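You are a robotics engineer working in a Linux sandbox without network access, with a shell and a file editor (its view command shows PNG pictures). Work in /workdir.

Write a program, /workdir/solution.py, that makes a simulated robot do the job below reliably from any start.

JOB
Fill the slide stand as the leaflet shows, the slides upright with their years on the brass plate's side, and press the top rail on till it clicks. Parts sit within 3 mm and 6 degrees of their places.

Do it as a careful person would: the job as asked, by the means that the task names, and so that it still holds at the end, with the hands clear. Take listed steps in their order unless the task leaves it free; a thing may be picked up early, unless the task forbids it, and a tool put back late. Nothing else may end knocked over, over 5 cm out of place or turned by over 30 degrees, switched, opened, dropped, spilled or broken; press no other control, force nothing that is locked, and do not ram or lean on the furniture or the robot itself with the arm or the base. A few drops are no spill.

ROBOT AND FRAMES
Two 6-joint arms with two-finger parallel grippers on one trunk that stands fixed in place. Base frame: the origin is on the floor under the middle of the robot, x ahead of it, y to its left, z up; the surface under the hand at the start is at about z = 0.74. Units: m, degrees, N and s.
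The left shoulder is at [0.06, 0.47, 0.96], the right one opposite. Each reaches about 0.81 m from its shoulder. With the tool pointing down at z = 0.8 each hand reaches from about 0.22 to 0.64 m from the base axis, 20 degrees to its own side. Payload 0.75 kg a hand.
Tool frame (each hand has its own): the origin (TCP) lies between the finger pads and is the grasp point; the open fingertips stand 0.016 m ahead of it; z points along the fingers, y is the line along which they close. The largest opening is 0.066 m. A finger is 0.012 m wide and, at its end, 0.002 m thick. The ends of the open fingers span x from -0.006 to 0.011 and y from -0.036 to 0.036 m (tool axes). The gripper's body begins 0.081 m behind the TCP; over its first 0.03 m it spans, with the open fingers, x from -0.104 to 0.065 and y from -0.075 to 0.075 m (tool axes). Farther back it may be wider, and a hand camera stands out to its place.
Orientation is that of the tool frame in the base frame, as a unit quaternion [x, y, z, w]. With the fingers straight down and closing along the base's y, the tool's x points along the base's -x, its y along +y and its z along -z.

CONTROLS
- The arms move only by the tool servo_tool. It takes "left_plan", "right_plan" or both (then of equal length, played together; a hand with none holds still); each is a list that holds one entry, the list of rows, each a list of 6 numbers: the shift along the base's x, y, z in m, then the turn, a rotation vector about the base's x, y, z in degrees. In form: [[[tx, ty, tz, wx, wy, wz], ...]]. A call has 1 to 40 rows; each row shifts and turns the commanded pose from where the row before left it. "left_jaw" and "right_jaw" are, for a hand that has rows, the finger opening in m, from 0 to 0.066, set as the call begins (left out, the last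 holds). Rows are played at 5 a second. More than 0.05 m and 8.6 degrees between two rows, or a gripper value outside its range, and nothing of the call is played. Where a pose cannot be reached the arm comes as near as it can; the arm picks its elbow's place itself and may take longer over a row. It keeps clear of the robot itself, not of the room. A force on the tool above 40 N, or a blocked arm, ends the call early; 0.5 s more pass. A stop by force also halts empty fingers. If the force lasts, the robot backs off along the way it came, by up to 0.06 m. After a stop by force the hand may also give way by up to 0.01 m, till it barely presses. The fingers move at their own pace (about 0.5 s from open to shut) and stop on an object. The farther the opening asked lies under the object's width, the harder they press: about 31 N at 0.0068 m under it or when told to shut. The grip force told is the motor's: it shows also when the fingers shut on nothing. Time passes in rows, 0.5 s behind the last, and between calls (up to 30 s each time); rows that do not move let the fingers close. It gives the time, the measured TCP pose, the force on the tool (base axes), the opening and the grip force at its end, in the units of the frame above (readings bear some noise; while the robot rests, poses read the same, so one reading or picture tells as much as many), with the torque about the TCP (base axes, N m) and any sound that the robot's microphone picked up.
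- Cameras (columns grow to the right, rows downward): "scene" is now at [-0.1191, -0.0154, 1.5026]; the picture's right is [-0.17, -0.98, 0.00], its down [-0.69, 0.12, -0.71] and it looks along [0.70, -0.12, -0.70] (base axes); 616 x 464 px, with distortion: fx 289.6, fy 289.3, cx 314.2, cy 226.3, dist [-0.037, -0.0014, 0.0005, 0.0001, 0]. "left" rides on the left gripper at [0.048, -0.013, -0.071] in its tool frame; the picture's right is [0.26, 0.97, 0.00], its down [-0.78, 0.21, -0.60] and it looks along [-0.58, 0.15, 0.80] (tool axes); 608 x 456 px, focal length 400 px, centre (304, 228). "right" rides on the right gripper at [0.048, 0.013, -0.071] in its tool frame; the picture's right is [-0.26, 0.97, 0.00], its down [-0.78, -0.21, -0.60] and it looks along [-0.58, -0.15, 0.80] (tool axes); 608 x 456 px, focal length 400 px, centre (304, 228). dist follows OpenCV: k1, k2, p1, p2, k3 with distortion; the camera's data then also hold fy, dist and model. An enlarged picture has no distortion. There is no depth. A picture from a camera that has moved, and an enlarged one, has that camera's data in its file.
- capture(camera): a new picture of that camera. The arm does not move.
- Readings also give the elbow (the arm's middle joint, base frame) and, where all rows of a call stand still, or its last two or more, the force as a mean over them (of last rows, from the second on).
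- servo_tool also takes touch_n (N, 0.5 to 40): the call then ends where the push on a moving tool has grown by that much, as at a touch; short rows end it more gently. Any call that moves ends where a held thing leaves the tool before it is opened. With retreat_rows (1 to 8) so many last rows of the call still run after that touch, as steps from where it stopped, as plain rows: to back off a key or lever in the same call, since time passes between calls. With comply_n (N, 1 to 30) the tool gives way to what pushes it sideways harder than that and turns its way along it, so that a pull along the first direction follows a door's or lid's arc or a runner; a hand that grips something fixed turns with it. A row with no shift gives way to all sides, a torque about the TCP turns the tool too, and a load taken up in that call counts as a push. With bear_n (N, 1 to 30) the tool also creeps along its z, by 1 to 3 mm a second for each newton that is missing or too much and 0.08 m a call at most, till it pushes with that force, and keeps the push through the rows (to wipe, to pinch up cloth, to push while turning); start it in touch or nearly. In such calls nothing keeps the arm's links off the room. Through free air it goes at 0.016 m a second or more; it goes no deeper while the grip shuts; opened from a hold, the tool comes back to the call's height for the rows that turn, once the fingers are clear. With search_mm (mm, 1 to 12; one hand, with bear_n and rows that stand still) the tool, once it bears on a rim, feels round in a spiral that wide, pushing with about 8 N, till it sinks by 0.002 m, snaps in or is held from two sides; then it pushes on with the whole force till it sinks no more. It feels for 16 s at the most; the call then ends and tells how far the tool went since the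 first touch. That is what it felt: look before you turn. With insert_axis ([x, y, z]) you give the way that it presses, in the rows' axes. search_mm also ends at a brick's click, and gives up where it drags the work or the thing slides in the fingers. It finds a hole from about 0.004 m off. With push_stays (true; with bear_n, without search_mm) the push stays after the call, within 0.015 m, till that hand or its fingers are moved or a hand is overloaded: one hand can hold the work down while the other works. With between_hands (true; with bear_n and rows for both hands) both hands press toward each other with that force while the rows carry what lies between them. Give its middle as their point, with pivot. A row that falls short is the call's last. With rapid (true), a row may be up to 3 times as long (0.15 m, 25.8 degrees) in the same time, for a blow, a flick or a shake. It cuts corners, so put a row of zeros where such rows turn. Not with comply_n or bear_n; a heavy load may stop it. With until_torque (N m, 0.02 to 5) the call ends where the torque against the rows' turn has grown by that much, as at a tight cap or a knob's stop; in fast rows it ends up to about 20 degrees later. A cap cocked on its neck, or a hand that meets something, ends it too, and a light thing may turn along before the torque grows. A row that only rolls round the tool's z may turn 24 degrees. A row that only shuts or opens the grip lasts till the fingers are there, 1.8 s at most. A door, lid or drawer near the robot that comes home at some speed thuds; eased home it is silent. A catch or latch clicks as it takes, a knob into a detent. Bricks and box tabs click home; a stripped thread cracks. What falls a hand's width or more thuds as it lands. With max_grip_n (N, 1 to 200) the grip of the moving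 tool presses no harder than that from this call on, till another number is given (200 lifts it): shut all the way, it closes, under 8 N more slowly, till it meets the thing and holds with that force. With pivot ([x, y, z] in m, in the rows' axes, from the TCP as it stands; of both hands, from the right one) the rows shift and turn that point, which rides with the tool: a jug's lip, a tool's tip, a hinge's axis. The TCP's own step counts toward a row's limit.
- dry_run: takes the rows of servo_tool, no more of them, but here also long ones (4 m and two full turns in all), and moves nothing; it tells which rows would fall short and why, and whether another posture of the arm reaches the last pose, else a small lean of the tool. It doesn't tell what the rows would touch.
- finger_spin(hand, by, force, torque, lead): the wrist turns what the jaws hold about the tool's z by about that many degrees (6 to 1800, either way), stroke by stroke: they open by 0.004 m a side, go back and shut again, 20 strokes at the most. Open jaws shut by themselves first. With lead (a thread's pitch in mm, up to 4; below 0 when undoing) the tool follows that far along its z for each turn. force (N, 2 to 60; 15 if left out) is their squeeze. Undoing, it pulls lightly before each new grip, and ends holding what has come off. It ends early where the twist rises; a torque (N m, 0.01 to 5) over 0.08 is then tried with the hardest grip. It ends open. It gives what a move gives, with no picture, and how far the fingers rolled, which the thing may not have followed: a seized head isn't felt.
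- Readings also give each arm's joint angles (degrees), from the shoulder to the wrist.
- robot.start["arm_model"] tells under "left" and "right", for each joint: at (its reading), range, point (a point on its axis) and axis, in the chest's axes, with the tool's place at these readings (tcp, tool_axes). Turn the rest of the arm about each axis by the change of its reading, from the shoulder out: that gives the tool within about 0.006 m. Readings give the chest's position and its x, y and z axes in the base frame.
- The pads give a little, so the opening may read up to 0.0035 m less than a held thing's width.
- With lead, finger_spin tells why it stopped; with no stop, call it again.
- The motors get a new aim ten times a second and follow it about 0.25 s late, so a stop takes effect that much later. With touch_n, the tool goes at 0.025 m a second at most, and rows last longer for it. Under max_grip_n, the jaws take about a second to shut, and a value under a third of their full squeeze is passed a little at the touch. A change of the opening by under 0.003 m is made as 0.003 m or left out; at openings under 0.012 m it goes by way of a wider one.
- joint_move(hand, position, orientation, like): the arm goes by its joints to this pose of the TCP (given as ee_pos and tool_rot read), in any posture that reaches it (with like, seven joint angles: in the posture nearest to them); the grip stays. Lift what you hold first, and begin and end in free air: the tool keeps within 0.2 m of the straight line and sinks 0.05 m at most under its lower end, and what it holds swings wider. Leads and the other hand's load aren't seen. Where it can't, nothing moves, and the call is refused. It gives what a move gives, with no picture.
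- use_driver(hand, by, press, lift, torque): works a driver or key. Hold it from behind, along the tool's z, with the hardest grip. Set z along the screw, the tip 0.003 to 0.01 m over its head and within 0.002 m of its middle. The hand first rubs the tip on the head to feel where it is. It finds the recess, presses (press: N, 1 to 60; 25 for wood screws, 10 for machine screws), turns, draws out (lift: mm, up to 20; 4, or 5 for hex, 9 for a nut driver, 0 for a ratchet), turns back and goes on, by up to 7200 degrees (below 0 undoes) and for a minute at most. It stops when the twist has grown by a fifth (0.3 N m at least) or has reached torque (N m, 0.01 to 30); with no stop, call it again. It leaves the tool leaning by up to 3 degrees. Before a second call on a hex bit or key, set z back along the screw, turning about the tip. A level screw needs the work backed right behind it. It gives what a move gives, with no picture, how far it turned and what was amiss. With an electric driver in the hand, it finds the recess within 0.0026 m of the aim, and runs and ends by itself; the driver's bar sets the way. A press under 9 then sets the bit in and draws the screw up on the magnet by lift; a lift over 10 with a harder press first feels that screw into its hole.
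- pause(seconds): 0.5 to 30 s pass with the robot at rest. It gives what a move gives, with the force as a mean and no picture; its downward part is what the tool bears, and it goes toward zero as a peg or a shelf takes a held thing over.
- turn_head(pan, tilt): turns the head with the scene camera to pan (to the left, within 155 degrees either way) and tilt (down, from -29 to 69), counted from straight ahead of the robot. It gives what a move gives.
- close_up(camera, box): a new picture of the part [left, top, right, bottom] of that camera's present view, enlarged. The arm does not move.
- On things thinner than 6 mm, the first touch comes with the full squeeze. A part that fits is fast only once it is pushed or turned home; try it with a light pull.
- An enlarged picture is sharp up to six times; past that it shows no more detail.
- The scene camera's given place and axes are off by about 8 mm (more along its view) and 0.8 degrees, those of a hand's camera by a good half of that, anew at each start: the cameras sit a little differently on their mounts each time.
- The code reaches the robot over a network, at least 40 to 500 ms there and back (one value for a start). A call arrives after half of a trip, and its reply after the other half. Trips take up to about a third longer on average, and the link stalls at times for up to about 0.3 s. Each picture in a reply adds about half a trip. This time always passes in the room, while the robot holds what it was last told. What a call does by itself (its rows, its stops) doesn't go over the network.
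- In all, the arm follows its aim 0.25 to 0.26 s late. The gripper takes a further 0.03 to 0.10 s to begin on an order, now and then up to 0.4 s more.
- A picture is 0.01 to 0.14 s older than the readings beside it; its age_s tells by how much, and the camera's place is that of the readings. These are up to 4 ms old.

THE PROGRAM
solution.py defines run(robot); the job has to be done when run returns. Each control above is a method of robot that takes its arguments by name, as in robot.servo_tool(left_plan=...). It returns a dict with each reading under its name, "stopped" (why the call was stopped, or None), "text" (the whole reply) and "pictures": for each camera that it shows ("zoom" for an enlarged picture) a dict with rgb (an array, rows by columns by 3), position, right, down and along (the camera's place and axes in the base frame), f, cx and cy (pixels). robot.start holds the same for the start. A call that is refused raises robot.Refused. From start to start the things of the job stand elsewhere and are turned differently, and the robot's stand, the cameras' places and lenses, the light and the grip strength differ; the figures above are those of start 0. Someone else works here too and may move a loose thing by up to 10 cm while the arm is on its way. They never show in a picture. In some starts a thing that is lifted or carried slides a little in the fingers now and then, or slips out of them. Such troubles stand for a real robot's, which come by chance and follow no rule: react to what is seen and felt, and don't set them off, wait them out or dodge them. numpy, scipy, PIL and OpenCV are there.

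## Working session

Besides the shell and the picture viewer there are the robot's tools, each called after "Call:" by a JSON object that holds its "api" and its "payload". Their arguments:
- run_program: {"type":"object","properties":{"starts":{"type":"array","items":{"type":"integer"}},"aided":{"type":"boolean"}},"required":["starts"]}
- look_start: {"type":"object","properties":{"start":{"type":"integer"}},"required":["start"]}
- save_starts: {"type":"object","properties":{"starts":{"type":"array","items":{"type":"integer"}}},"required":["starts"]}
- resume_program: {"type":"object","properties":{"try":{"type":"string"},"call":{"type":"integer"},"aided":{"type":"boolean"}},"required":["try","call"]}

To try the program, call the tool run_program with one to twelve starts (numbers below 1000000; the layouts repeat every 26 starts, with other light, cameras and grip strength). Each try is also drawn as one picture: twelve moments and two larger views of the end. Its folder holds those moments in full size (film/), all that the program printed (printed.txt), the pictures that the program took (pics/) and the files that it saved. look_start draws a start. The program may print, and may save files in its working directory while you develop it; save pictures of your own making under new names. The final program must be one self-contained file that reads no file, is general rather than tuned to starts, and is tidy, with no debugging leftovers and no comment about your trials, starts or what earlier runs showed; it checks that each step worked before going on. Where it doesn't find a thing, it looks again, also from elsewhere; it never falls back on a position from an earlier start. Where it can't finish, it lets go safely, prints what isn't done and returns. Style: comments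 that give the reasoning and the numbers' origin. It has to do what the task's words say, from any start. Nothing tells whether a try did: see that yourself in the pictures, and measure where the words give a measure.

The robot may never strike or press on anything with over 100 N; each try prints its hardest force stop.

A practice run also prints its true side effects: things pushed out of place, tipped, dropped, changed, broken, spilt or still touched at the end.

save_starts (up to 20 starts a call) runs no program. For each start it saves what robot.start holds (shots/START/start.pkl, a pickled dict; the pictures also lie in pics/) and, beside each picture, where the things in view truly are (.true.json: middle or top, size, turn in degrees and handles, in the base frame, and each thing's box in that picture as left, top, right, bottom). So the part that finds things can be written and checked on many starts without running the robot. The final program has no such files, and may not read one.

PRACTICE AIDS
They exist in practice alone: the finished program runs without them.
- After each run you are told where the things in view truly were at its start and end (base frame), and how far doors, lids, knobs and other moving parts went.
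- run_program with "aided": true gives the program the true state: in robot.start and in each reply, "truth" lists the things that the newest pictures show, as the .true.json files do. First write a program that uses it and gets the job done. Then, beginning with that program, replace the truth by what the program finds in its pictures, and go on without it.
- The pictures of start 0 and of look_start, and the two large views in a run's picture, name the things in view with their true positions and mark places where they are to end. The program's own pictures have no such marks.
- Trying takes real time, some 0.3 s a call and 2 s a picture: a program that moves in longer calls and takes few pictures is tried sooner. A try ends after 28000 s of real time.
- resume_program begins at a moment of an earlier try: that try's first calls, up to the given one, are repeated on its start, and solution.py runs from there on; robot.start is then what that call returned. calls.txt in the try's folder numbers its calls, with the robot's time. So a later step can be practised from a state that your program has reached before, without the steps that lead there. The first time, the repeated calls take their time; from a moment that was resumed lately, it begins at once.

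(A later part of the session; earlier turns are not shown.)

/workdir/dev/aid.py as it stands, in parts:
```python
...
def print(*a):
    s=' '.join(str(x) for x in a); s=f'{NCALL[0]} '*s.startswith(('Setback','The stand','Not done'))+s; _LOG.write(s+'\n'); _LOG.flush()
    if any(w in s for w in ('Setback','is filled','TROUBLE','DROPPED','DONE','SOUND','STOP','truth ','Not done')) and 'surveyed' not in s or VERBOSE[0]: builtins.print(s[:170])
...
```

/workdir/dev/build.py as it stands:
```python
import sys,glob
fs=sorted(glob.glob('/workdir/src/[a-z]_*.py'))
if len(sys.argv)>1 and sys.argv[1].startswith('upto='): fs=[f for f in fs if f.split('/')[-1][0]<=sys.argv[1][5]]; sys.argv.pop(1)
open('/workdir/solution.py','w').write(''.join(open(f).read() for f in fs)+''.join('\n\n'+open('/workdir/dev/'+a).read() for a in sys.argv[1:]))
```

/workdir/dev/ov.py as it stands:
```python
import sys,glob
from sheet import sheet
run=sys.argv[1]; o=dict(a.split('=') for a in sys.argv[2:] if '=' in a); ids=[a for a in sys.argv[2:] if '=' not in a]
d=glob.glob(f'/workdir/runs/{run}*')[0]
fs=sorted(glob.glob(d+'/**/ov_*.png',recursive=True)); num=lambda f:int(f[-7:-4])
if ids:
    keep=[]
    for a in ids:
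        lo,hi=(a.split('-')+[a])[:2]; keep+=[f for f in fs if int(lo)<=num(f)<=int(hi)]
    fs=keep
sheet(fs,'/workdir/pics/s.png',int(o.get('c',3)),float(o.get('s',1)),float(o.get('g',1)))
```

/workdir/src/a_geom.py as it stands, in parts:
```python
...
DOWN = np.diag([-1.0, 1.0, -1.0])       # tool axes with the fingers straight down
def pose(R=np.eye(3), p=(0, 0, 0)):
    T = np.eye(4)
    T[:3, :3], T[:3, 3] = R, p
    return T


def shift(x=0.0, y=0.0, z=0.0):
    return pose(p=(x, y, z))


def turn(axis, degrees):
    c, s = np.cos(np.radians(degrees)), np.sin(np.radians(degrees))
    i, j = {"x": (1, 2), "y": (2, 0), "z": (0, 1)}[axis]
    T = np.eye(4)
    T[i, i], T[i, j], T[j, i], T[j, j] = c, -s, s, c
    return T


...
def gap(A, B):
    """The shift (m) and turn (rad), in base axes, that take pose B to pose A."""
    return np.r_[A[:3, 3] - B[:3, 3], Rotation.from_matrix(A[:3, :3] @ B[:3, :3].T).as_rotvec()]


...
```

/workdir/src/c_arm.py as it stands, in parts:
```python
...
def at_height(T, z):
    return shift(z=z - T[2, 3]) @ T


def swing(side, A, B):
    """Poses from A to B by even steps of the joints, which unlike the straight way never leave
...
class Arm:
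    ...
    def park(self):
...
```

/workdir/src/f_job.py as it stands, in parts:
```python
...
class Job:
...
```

```bash
cd /workdir; cut -c1-210 runs/028_start5/log.txt | tail -32; echo; cut -c1-210 runs/028_start13/log.txt | sed -n '8,75p'
```

```text
33 passing right t 47.5 true [0.4569 0.0009 0.9748] read-cmd [-4.2  2.   2.8  0.3  2.4 -1. ] F [-12.7, -7.7, -0.3] w 0.016 29.7
   rail [0.371, -0.002, 0.962] 0.0 43
37 passing left t 57.6 true [0.2803 0.4393 1.0642] read-cmd [-0.4 -1.2  4.6  0.2  0.2 -0.4] F [8.6, -2.8, 2.7] w 0.0451 0.1
37 passing right t 57.6 true [ 0.4573 -0.0008  0.9712] read-cmd [-3.8  0.3 -0.8 -0.5  0.4  0.9] F [-4.9, -4.0, 0.8] w 0.0147 29.5
   rail [0.373, -0.007, 0.956] 3.0 47
 54 ov6 survey stand 0.96/450 [  7.1 -10.   -4.7  -0.5  -0.   -1.4]
 55 ov7 survey holder 0.85/150 [-0.8  1.2 -0.6 -0.1  0.3 -3.9]
 56 ov8 survey holder 0.73/140 [ -3.4 -14.2  -2.5  -0.5   0.1  -3.8]
 57 ov9 survey rail 0.68/102 [-6.  -8.5  0.9 -0.   0.1 -2.3]
 57 surveyed stand [ 0.556 -0.021] 47 holder [ 0.522 -0.28 ] -104 holder [0.587 0.234] -58 rail [ 0.314 -0.097] 142 | truth stand [ 0.549 -0.02 ] 46 rail [ 0.307 -0.094] 141
 59 ov10 locate rail 0.69/65 [25.4 -0.4  0.6 -0.  -2.7 -6. ]
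 61 ov11 locate rail 0.62/64 [-3.1 -1.  -2.  -0.   1.1 -1.9]
 65 felt 25.547
67 Setback: the grip on the rail failed.
 72 ov12 survey stand 0.96/451 [ 1.6 -3.9 -4.4 -0.5 -0.  -1.4]
 73 ov13 survey holder 0.85/150 [-0.8  1.1 -0.6 -0.1  0.3 -4. ]
 74 ov14 survey holder 0.71/140 [ -2.9 -14.4  -3.   -0.5   0.1  -3.8]
 75 ov15 survey rail 0.66/104 [-5.4 -8.1  2.   0.2 -0.1 -2.2]
 75 surveyed stand [ 0.556 -0.021] 47 holder [ 0.522 -0.28 ] -104 holder [0.587 0.234] -58 rail [ 0.314 -0.097] 142 | truth stand [ 0.549 -0.02 ] 46 rail [ 0.307 -0.094] 141
 77 ov16 locate rail 0.62/48 [ 0.3 -0.8  0.  -0.  -0.1  2.3]
 80 ov17 locate rail 0.50/68 [-3.1 -0.8 -0.1 -0.   0.4  1.6]
 90 felt -18.312
92 Setback: the grip on the rail failed.
 97 ov18 survey stand 0.95/450 [ 7.1 -4.1 -4.2 -0.5 -0.  -1.4]
 98 ov19 survey holder 0.85/150 [-0.7  1.4 -0.3 -0.1  0.3 -3.9]
 99 ov20 survey holder 0.67/140 [ -3.2 -14.3  -2.6  -0.5   0.1  -3.8]
100 ov21 survey rail 0.69/102 [-6.  -8.5  1.1 -0.   0.1 -2.3]
100 surveyed stand [ 0.556 -0.021] 47 holder [ 0.522 -0.28 ] -104 holder [0.587 0.234] -58 rail [ 0.314 -0.097] 142 | truth stand [ 0.549 -0.02 ] 46 rail [ 0.307 -0.094] 141
102 ov22 locate rail 0.62/55 [ 0.1  0.4 -0.  -0.   0.  -0.5]
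104 ov23 locate rail 0.46/69 [ 0.1  0.3 -0.  -0.   0.1  0.5]
104 Setback: the rail is not where it was.
DONE

 17 ov5 locate rail 1.00/55 [-0.8 -1.6 -1.   0.  -0.5 -0.3]
 25 felt 1.689
 27 hollow 0.033
   truth left width 0.0201 0 hollow False
29 passing left t 50.2 true [0.4614 0.0047 0.9703] read-cmd [-1.9  2.1 -2.1  0.7  0.7 -0.5] F [-10.1, 8.1, -0.5] w 0.0201 32.8
29 passing right t 50.2 true [ 0.3014 -0.0496  1.017 ] read-cmd [-4.1 -3.6  0.9 -0.6  0.5  0.5] F [-4.7, -6.6, 0.5] w 0.0661 0.0
   rail [0.384, -0.008, 0.967] 1.0 44
32 passing left t 53.7 true [0.4617 0.0045 0.9704] read-cmd [-1.6  1.9 -2.   0.7  0.7 -0.5] F [-7.6, 6.9, -0.1] w 0.0201 33.3
32 passing right t 53.7 true [ 0.3022 -0.0032  0.9713] read-cmd [-0.9  0.4 -5.8 -0.8  0.8  0.7] F [10.6, 11.4, -1.6] w 0.0661 0.0
   rail [0.384, -0.009, 0.967] 1.0 44
34 passing left t 55.7 true [0.4622 0.0045 0.9702] read-cmd [-1.1  1.9 -2.2  0.6  0.7 -0.3] F [-8.2, 6.3, -0.7] w 0.0201 32.8
34 passing right t 55.7 true [ 0.3017 -0.003   0.971 ] read-cmd [-1.4  0.6 -6.1 -0.8  1.3  0.1] F [5.3, 8.3, -0.7] w 0.0182 32.7
   rail [0.384, -0.007, 0.969] 0.0 44
38 passing left t 63.9 true [0.2805 0.4384 1.0637] read-cmd [-0.3 -1.4  4.3 -0.4  0.3 -0.3] F [9.0, -2.5, 4.0] w 0.0452 0.0
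38 passing right t 63.9 true [ 0.3011 -0.0033  0.9717] read-cmd [-2.   0.3 -5.4 -0.8  1.2  0.1] F [4.8, 5.3, -0.2] w 0.0179 33.1
   rail [0.384, -0.006, 0.97] 0.0 44
 57 ov6 survey stand 1.00/420 [-2.1 -0.3 -1.8 -0.  -0.1  1. ]
 58 ov7 survey holder 0.85/192 [-1.  -4.3  0.7  0.5 -0.1 -1.9]
 59 ov8 survey holder 0.78/170 [ 0.9 -4.2 -0.4 -0.1 -0.   9. ]
 60 ov9 survey rail 0.88/92 [ 2.2 -5.4 -1.5  0.  -0.4  1.1]
 60 surveyed stand [0.48  0.015] -39 holder [ 0.42  -0.243] -114 holder [0.596 0.28 ] -93 rail [ 0.552 -0.398] 77 | truth stand [0.481 0.009] -39 rail [ 0.553 -0.403] 77
 62 ov10 locate rail 0.55/38 [-6.6 -2.2  0.1 -0.   0.8 -1.2]
62 Setback: the rail is not where it was.
 67 ov11 survey stand 1.00/420 [-2.1 -0.2 -1.7 -0.  -0.1  1. ]
 68 ov12 survey holder 0.89/195 [-2.4 -1.5 -0.6  0.3 -0.2 -1.8]
 69 ov13 survey holder 0.76/170 [ 0.8 -4.3 -0.5 -0.1 -0.   8.9]
 70 ov14 survey rail 0.88/92 [ 2.2 -5.3 -1.4  0.  -0.4  1.1]
 70 surveyed stand [0.48  0.015] -39 holder [ 0.42  -0.243] -114 holder [0.596 0.28 ] -93 rail [ 0.552 -0.398] 77 | truth stand [0.481 0.009] -39 rail [ 0.553 -0.403] 77
 72 ov15 locate rail 0.67/54 [-6.6 -0.7  0.1 -0.   0.8 -1.4]
 74 ov16 locate rail 0.68/71 [ 2.1 -0.5 -0.1 -0.1 -0.  -1.9]
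 83 felt -1.565
 85 hollow 0.218
   truth right width 0.0167 88 hollow False
87 passing right t 158.3 true [ 0.4616 -0.0047  0.9728] read-cmd [-1.6 -2.5 -1.5 -0.7  0.9  0.5] F [-10.4, -9.4, -0.3] w 0.0167 32.7
87 passing left t 158.3 true [0.303  0.0492 1.0149] read-cmd [-3.6  3.6  0.2  0.7  0.8 -0.6] F [-7.8, 8.8, -0.9] w 0.0661 0.1
   rail [0.389, -0.003, 0.97] 176.0 135
90 passing right t 161.8 true [ 0.462  -0.0045  0.973 ] read-cmd [-1.2 -2.3 -1.3 -0.7  0.7  0.4] F [-9.3, -8.1, -0.2] w 0.0167 33.0
90 passing left t 161.8 true [0.3026 0.0032 0.9716] read-cmd [-3.4  3.3  0.8  0.5  0.6 -0.6] F [-7.2, 10.0, -0.8] w 0.0661 0.1
   rail [0.39, -0.003, 0.97] 176.0 135
92 passing right t 163.8 true [ 0.4635 -0.0053  0.9731] read-cmd [ 0.3 -3.1 -1.2 -0.7  0.7  0.2] F [-8.0, -6.2, -0.5] w 0.0163 32.7
92 passing left t 163.8 true [0.304  0.0016 0.9722] read-cmd [-2.   1.7  1.4  0.2 -0.2 -0.8] F [-2.3, 5.5, 0.2] w 0.0201 33.4
   rail [0.391, -0.006, 0.972] 178.0 136
96 passing right t 172.4 true [ 0.2811 -0.4396  1.0635] read-cmd [-0.   1.1  4.3  0.3  0.2  0.2] F [7.3, 0.6, 4.1] w 0.0456 0.0
96 passing left t 172.4 true [0.3038 0.0009 0.9721] read-cmd [-2.2  1.   1.3  0.1  0.4 -0.3] F [-1.2, 3.0, 0.2] w 0.0198 33.6
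   rail [0.391, -0.005, 0.97] 179.0 136
112 ov17 survey stand 0.98/418 [-5.3 -2.9 -2.  -0.  -0.1  1. ]
113 ov18 survey holder 0.89/195 [-2.4 -1.4 -0.6  0.3 -0.2 -1.8]
114 ov19 survey holder 0.77/170 [ 1.  -4.2 -0.3 -0.1 -0.1  9. ]
115 ov20 survey rail 0.59/116 [  5.8  -1.2 -11.4  -0.8   0.4   1.3]
116 ov21 survey rail 0.44/87 [-2.  -3.9 -2.1 -0.1  0.1  1.1]
117 ov22 survey rail 0.27/108 [14.3 -1.6 -1.  -0.5  0.  -2.7]
119 ov23 locate stand 0.81/53 [-3.2 -1.2 -0.2  0.3 -1.7  0.2]
122 ov24 survey rail 0.39/64 [ -3.8 -11.9  -1.6  -0.2  -0.5  -6.4]
123 ov25 survey rail 0.43/92 [-2.1 16.8 -3.4  2.   0.4  1.4]
124 ov26 survey rail 0.53/34 [  0.2 -12.6  -2.   -0.1   0.3   0.9]
126 ov27 locate stand 0.85/318 [ 0.2  1.1 -0.9  0.4 -0.2  0.1]
129 ov28 survey rail 0.43/129 [ 0.9  1.6 -7.  -0.1  0.5  0.9]
130 ov29 survey rail 0.47/114 [-13.9  -3.1   7.9   0.2  -3.    0.5]
131 ov30 survey rail 0.55/115 [-13.   -0.  -34.3  -0.4  -1.3  -0.9]
133 ov31 locate stand 0.88/155 [-0.9 -5.3  0.6 -1.   0.2 -0. ]
136 ov32 survey rail 0.73/48 [-17.1   0.5 -24.5   0.2   0.2   1.3]
137 ov33 survey rail 0.53/129 [-3.8  4.5  1.3  6.1 -3.4  1.6]
138 ov34 survey rail 0.37/108 [-25.5  -7.8 -23.9  -1.6  -0.5  -6.7]
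141 ov35 locate stand 0.96/25 [-4.4  2.1  0.1  1.7  1.7  0.2]
144 ov36 survey rail 0.12/91 [-0.2  0.9 -1.9  0.1 -0.3 -2.3]
145 ov37 survey rail 0.19/104 [ 4.3 24.9 20.   1.6 -0.3  8.2]
146 ov38 survey rail 0.28/125 [-3.5  3.7 -6.1 -0.7 -3.4  3.9]
148 ov39 locate stand 0.97/292 [-1.9 -1.1 -1.4  1.7  1.8  0.3]
```

View /workdir/runs/028_start5/film.png

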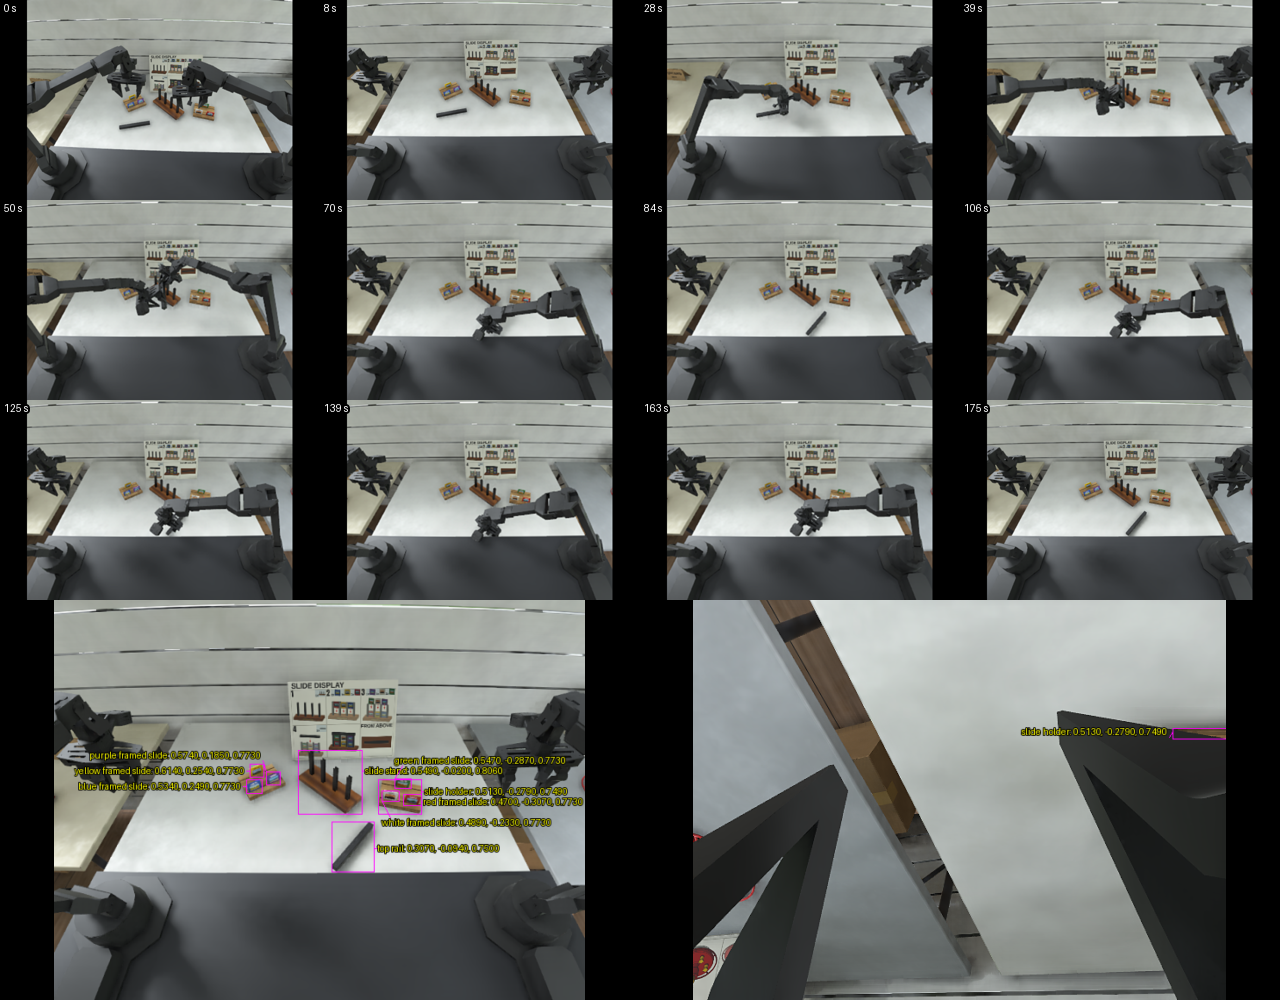

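```bash
cd /workdir/dev; python3 ov.py 028_start5 9 10 11 16 17 23 c=3 s=0.85; cp ../pics/s.png ../pics/s1.png; python3 ov.py 028_start13 9 10 16 20 21 32 c=3 s=0.85
```

```text
(no output)
```

View /workdir/pics/s1.png

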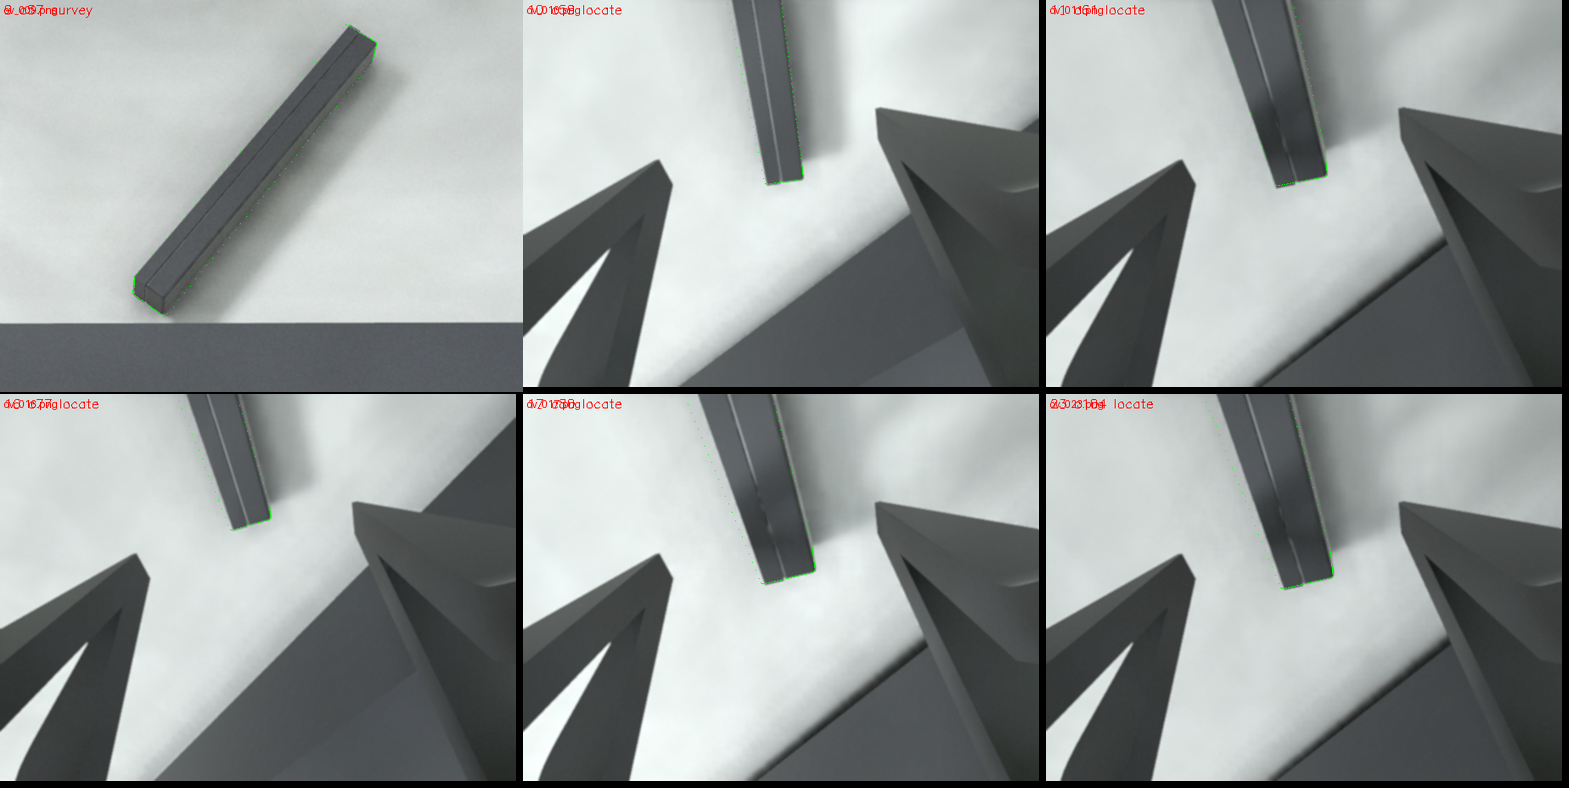

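View /workdir/pics/s.png

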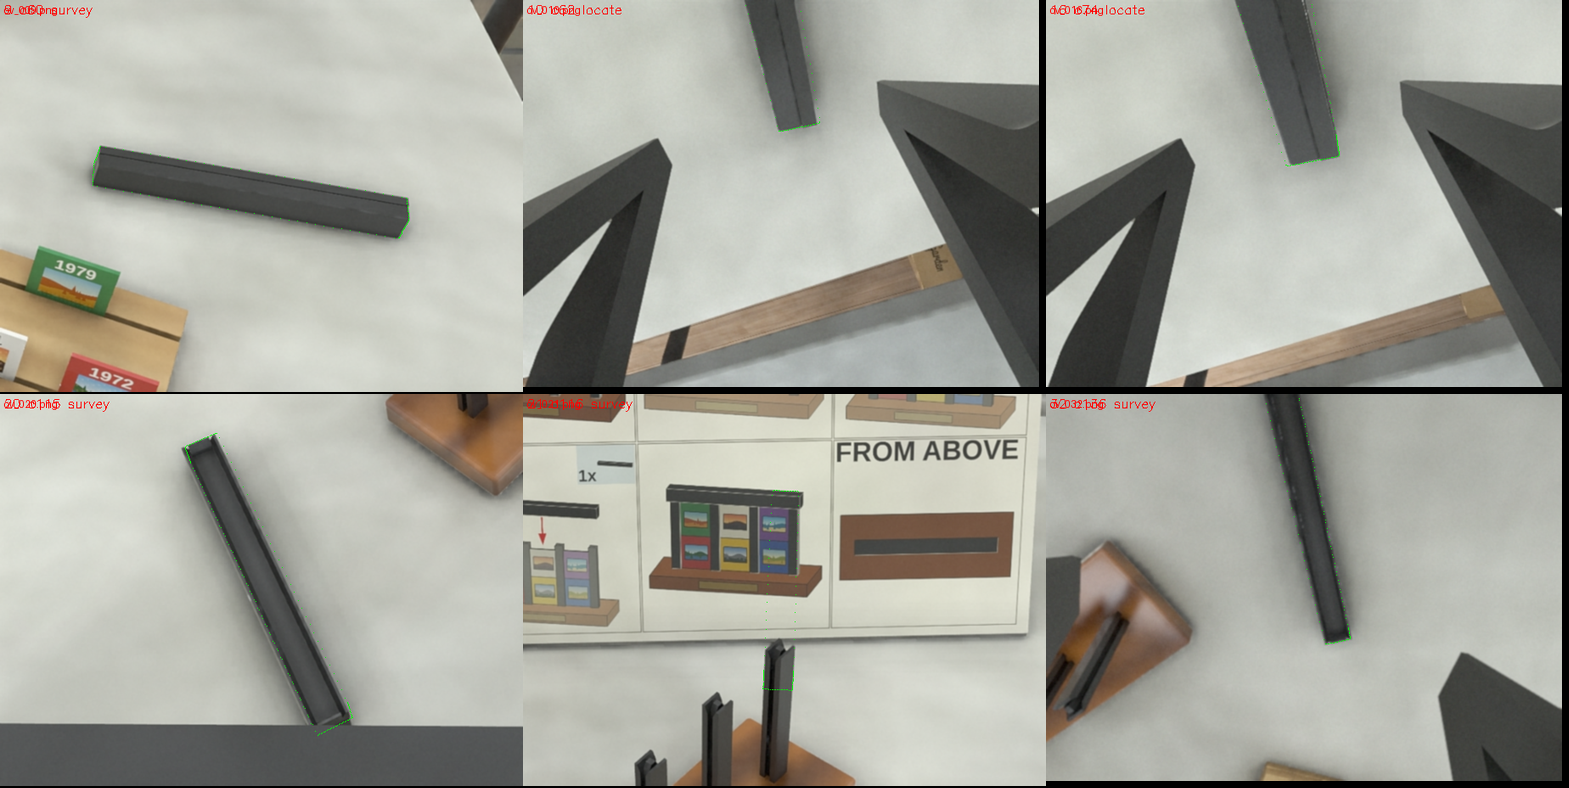

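```bash
cd /workdir; awk '/^--- 6[0-9] /{p=1} /^--- 68 /{p=0} p' runs/028_start5/texts.txt | grep  "^---\|right_ee\|right_force\|reach\|stopp\|right_width\|right_joint" | cut -c1-200; cat runs/028_start5/calls.txt | sed -n '60,67p' | cut -c1-200
```

```text
--- 60 servo_tool {'right_plan': 6}
right_ee_pos: [0.2329, -0.0366, 0.7897]
right_force: [-0.6, -3.1, 3.8]
right_width: 0.0658
right_joint angles: [67.3, 35.8, 0.0, 91.0, 2.8, 52.7, -70.1]
--- 61 capture {'camera': 'right'}
--- 62 servo_tool {'right_plan': 3, 'right_jaw': 0.066}
right_ee_pos: [0.2358, -0.0353, 0.7801]
right_force: [-3.7, -10.0, 3.8]
right_width: 0.0658
right_joint angles: [67.3, 37.1, 0.0, 90.7, 1.9, 51.3, -67.8]
--- 63 servo_tool {'right_plan': 3}
right_ee_pos: [0.2358, -0.035, 0.7801]
right_force: [-1.5, -5.8, 2.7]
right_width: 0.0658
right_joint angles: [67.3, 37.1, 0.0, 90.7, 1.9, 51.3, -67.8]
--- 64 servo_tool {'right_plan': 3}
right_ee_pos: [0.2359, -0.0348, 0.7801]
right_force: [0.2, 0.1, 2.8]
right_width: 0.0658
right_joint angles: [67.4, 37.1, 0.0, 90.7, 1.9, 51.2, -67.8]
--- 65 servo_tool {'right_plan': 3}
right_ee_pos: [0.2359, -0.0349, 0.78]
right_force: [0.6, 0.0, 1.5]
right_width: 0.0658
right_joint angles: [67.4, 37.1, 0.0, 90.7, 1.9, 51.1, -67.8]
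--- 66 servo_tool {'right_plan': 4}
right_ee_pos: [0.2357, -0.0346, 0.7931]
right_force: [0.3, 0.4, -9.4]
right_width: 0.0658
right_joint angles: [67.4, 35.8, 0.0, 90.1, 1.8, 53.4, -67.5]
--- 67 servo_tool {'right_plan': 3, 'right_jaw': 0.0}
right_ee_pos: [0.2364, -0.033, 0.7958]
right_force: [5.7, 11.7, -6.4]
right_width: 0.0
right_joint angles: [67.4, 35.6, 0.0, 89.8, 1.7, 53.6, -67.6]
--- 69 servo_tool {'right_plan': 5}
right_ee_pos: [0.2341, -0.0325, 0.8526]
right_force: [0.0, 2.1, -7.2]
right_width: 0.0446
right_joint angles: [67.4, 30.1, 0.0, 87.2, 2.4, 62.1, -68.5]
--- 70 servo_tool {'right_plan': 25}
right_ee_pos: [0.2628, -0.4253, 1.0692]
right_force: [8.7, 1.5, 3.0]
right_width: 0.0446
right_joint angles: [11.5, -27.7, 0.0, 114.7, 1.0, 94.4, 18.3]
--- 71 close_up {'camera': 'scene', 'box': [101, 96, 519, 411]}
--- 72 close_up {'camera': 'scene', 'box': [263, 168, 377, 254]}
--- 73 close_up {'camera': 'scene', 'box': [351, 189, 454, 266]}
--- 74 close_up {'camera': 'scene', 'box': [184, 174, 287, 251]}
--- 75 close_up {'camera': 'scene', 'box': [296, 252, 399, 330]}
--- 76 servo_tool {'right_plan': 25, 'right_jaw': 0.066}
right_ee_pos: [0.2288, -0.0373, 0.8363]
right_force: [-0.1, 1.4, 5.8]
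right_width: 0.0656
right_joint angles: [67.7, 30.9, 0.0, 89.4, 2.8, 59.7, -68.2]
--- 77 capture {'camera': 'right'}
--- 78 servo_tool {'right_plan': 5}
right_ee_pos: [0.2343, -0.039, 0.7884]
right_force: [0.1, 1.4, 5.4]
right_width: 0.0656
right_joint angles: [67.3, 35.8, 0.0, 91.2, 2.1, 52.5, -68.1]
--- 79 servo_tool {'right_plan': 2}
right_ee_pos: [0.2359, -0.0347, 0.789]
right_force: [-4.7, -11.3, 1.7]
right_width: 0.0656
right_joint angles: [67.3, 36.2, 0.0, 90.2, 2.0, 52.9, -68.1]
--- 80 capture {'camera': 'right'}
--- 81 servo_tool {'right_plan': 2, 'right_jaw': 0.066}
right_ee_pos: [0.2363, -0.037, 0.7822]
right_force: [-0.2, 1.7, 4.8]
right_width: 0.0656
right_joint angles: [67.3, 37.0, 0.0, 90.4, 1.6, 52.3, -68.8]
--- 82 servo_tool {'right_plan': 3}
right_ee_pos: [0.2359, -0.038, 0.7769]
right_force: [-1.4, -2.8, 4.2]
right_width: 0.0656
right_joint angles: [67.3, 37.5, 0.0, 90.6, 1.6, 51.8, -68.9]
--- 83 servo_tool {'right_plan': 3}
right_ee_pos: [0.236, -0.0377, 0.7734]
right_force: [-0.9, -1.3, 4.5]
right_width: 0.0656
right_joint angles: [67.3, 38.0, 0.0, 90.6, 1.6, 51.3, -68.9]
--- 84 servo_tool {'right_plan': 3}
right_ee_pos: [0.2361, -0.0376, 0.7693]
right_force: [-0.8, -0.1, 4.6]
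right_width: 0.0656
right_joint angles: [67.3, 38.4, 0.0, 90.6, 1.6, 50.7, -68.9]
--- 85 servo_tool {'right_plan': 3}
right_ee_pos: [0.2362, -0.0376, 0.7658]
right_force: [-0.6, -0.8, 3.9]
right_width: 0.0656
right_joint angles: [67.3, 38.9, 0.0, 90.6, 1.6, 50.3, -68.9]
--- 86 servo_tool {'right_plan': 3}
right_ee_pos: [0.2363, -0.0376, 0.7615]
right_force: [0.6, 1.6, 4.2]
right_width: 0.0656
right_joint angles: [67.3, 39.3, 0.0, 90.8, 1.6, 49.6, -68.9]
--- 87 servo_tool {'right_plan': 3}
right_ee_pos: [0.2363, -0.0378, 0.7612]
right_force: [0.7, 1.4, 4.9]
right_width: 0.0656
right_joint angles: [67.3, 39.3, 0.0, 90.8, 1.6, 49.6, -68.9]
--- 88 servo_tool {'right_plan': 3}
right_ee_pos: [0.2361, -0.0382, 0.7606]
right_force: [-1.1, -1.6, 5.4]
right_width: 0.0656
right_joint angles: [67.3, 39.4, 0.0, 90.8, 1.6, 49.6, -68.9]
--- 89 servo_tool {'right_plan': 3}
right_ee_pos: [0.2361, -0.0381, 0.7606]
right_force: [-1.2, -2.5, 6.0]
right_width: 0.0654
right_joint angles: [67.3, 39.4, 0.0, 90.8, 1.6, 49.6, -68.9]
--- 90 servo_tool {'right_plan': 3}
right_ee_pos: [0.2362, -0.0381, 0.7606]
right_force: [-3.1, -7.5, 6.6]
right_width: 0.0653
right_joint angles: [67.3, 39.4, 0.0, 90.8, 1.6, 49.6, -68.9]
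--- 91 servo_tool {'right_plan': 7}
right_ee_pos: [0.2348, -0.04, 0.7841]
right_force: [1.9, 7.9, -7.4]
right_width: 0.0656
right_joint angles: [67.3, 36.6, 0.0, 90.7, 1.8, 53.1, -67.7]
--- 92 servo_tool {'right_plan': 3, 'right_jaw': 0.0}
right_ee_pos: [0.2342, -0.0389, 0.7859]
right_force: [1.7, 3.3, -6.4]
right_width: 0.0
right_joint angles: [67.3, 36.4, 0.0, 90.7, 2.0, 53.1, -67.7]
--- 93 servo_tool {'right_plan': 3, 'right_jaw': 0.045}
right_ee_pos: [0.2344, -0.0388, 0.7863]
right_force: [3.2, 8.3, -6.2]
right_width: 0.0454
right_joint angles: [67.3, 36.3, 0.0, 90.7, 1.9, 53.1, -67.6]
--- 94 servo_tool {'right_plan': 5}
right_ee_pos: [0.2336, -0.0315, 0.8417]
right_force: [0.2, 3.5, -8.0]
right_width: 0.0454
right_joint angles: [67.5, 31.1, 0.0, 87.8, 2.5, 60.3, -68.8]
--- 95 servo_tool {'right_plan': 25}
right_ee_pos: [0.265, -0.4266, 1.0651]
right_force: [9.0, 1.4, 3.5]
right_width: 0.0454
right_joint angles: [11.2, -27.4, 0.0, 115.3, 0.8, 93.5, 17.5]
--- 96 close_up {'camera': 'scene', 'box': [101, 96, 519, 411]}
--- 97 close_up {'camera': 'scene', 'box': [264, 169, 378, 255]}
--- 98 close_up {'camera': 'scene', 'box': [351, 189, 454, 266]}
--- 99 close_up {'camera': 'scene', 'box': [184, 174, 287, 251]}
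--- 100 close_up {'camera': 'scene', 'box': [296, 252, 399, 330]}
--- 101 servo_tool {'right_plan': 26, 'right_jaw': 0.066}
right_ee_pos: [0.2298, -0.0341, 0.8342]
right_force: [-0.1, 1.2, 4.7]
right_width: 0.0659
right_joint angles: [67.6, 31.4, 0.0, 88.9, 2.9, 59.3, -70.8]
--- 102 capture {'camera': 'right'}
--- 103 servo_tool {'right_plan': 5}
right_ee_pos: [0.2365, -0.0383, 0.7909]
right_force: [-0.1, 0.0, 5.1]
right_width: 0.0659
right_joint angles: [67.2, 35.7, 0.0, 90.7, 1.8, 53.2, -68.8]
--- 104 capture {'camera': 'right'}
--- 105 servo_tool {'right_plan': 3, 'right_jaw': 0.066}
right_ee_pos: [0.2366, -0.0385, 0.7904]
right_force: [0.3, 0.9, 4.9]
right_width: 0.0659
right_joint angles: [67.2, 35.8, 0.0, 90.8, 1.7, 53.1, -68.8]
--- 106 servo_tool {'right_plan': 5}
right_ee_pos: [0.2354, -0.0349, 0.8439]
right_force: [1.0, 2.1, -8.6]
right_width: 0.0659
right_joint angles: [67.1, 30.6, 0.0, 88.1, 2.5, 60.7, -69.5]
--- 107 servo_tool {'right_plan': 25}
right_ee_pos: [0.2642, -0.4254, 1.0642]
right_force: [8.7, 1.6, 2.9]
right_width: 0.0659
right_joint angles: [11.3, -27.1, 0.0, 115.2, 1.0, 94.0, 17.3]
60 97.2 s servo_tool
61 97.3 s capture
62 99.7 s servo_tool
63 100.9 s servo_tool
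64 102.0 s servo_tool
65 103.2 s servo_tool
66 104.6 s servo_tool
67 106.2 s servo_tool
```

```bash
cd /workdir/dev; cat > e14.py <<'E'
def run(robot):
    job=Job(robot)
    for a in job.arms: a.park()
    arm=job.arms[1]; out=[]
    for z in (0.757,0.78,0.81,0.86):
      for tilt in (0,30,-30):
        res=[]
        for spin in (-135,-90,-45,0,45,90,135,180):
            T=shift(0.36,-0.15,z)@turn('z',spin)@pose(DOWN)@turn('y',tilt)
            way=swing(arm.side,arm.read,at_height(T,0.95))[3::4]+[T]+[shift(-0.008*k)@T for k in range(1,27)]
            rows=[];P=arm.read
            for Q in way:
                d=gap(Q,P); rows.append([*d[:3].tolist(),*np.degrees(d[3:]).tolist()]); P=Q
            n0=len(rows)-27
            try: t=robot.dry_run(right_plan=[rows])['text']
            except robot.Refused as e: t='refused '+str(e)
            out.append((z,tilt,spin,n0,T,t))
    pickle.dump(out,open('probe.pkl','wb')); builtins.print(out[0][-1][:900])
E
cd ..; python3 dev/build.py aid.py e14.py
```

```text
(no output)
```

Call:
{"api": "run_program", "payload": {"starts": [5], "aided": true}}

```text
start 5: the program ran to its end; ended at 15 s after 98 calls; force stops 0; side effects: none; picture: runs/029_start5/film.png
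truly, at the start (base frame, m): slide stand middle [0.549, -0.02, 0.806], turned 46.0 degrees; red framed slide middle [0.47, -0.307, 0.773], turned -104.0 degrees; yellow framed slide middle [0.614, 0.254, 0.773], turned -58.0 degrees; blue framed slide middle [0.534, 0.249, 0.773], turned -58.0 degrees; green framed slide middle [0.547, -0.287, 0.773], turned -104.0 degrees; white framed slide middle [0.489, -0.233, 0.773], turned -104.0 degrees; purple framed slide middle [0.574, 0.185, 0.773], turned -58.0 degrees; top rail middle [0.383, 0.199, 0.749], turned 103.0 degrees; slide holder middle [0.513, -0.279, 0.749], turned -104.0 degrees; slide holder middle [0.584, 0.235, 0.749], turned -58.0 degrees
truly, at the end (base frame, m): slide stand middle [0.549, -0.02, 0.806], turned 46.0 degrees; red framed slide middle [0.47, -0.307, 0.773], turned -104.0 degrees; yellow framed slide middle [0.614, 0.254, 0.773], turned -58.0 degrees; blue framed slide middle [0.534, 0.249, 0.773], turned -58.0 degrees; green framed slide middle [0.547, -0.287, 0.773], turned -104.0 degrees; white framed slide middle [0.489, -0.233, 0.773], turned -104.0 degrees; purple framed slide middle [0.574, 0.185, 0.773], turned -58.0 degrees; top rail middle [0.383, 0.199, 0.749], turned 103.0 degrees; slide holder middle [0.513, -0.279, 0.749], turned -104.0 degrees
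right hand would fall short: row 6, 7, 22, 23, 24, 25, 26, 27, 28, 29, 30, 31, 32 (row 6: joint 6 at its end (1 is at the shoulder); short by 0.011 m and 2.0 degrees; no clear posture reaches the last pose from here)
```

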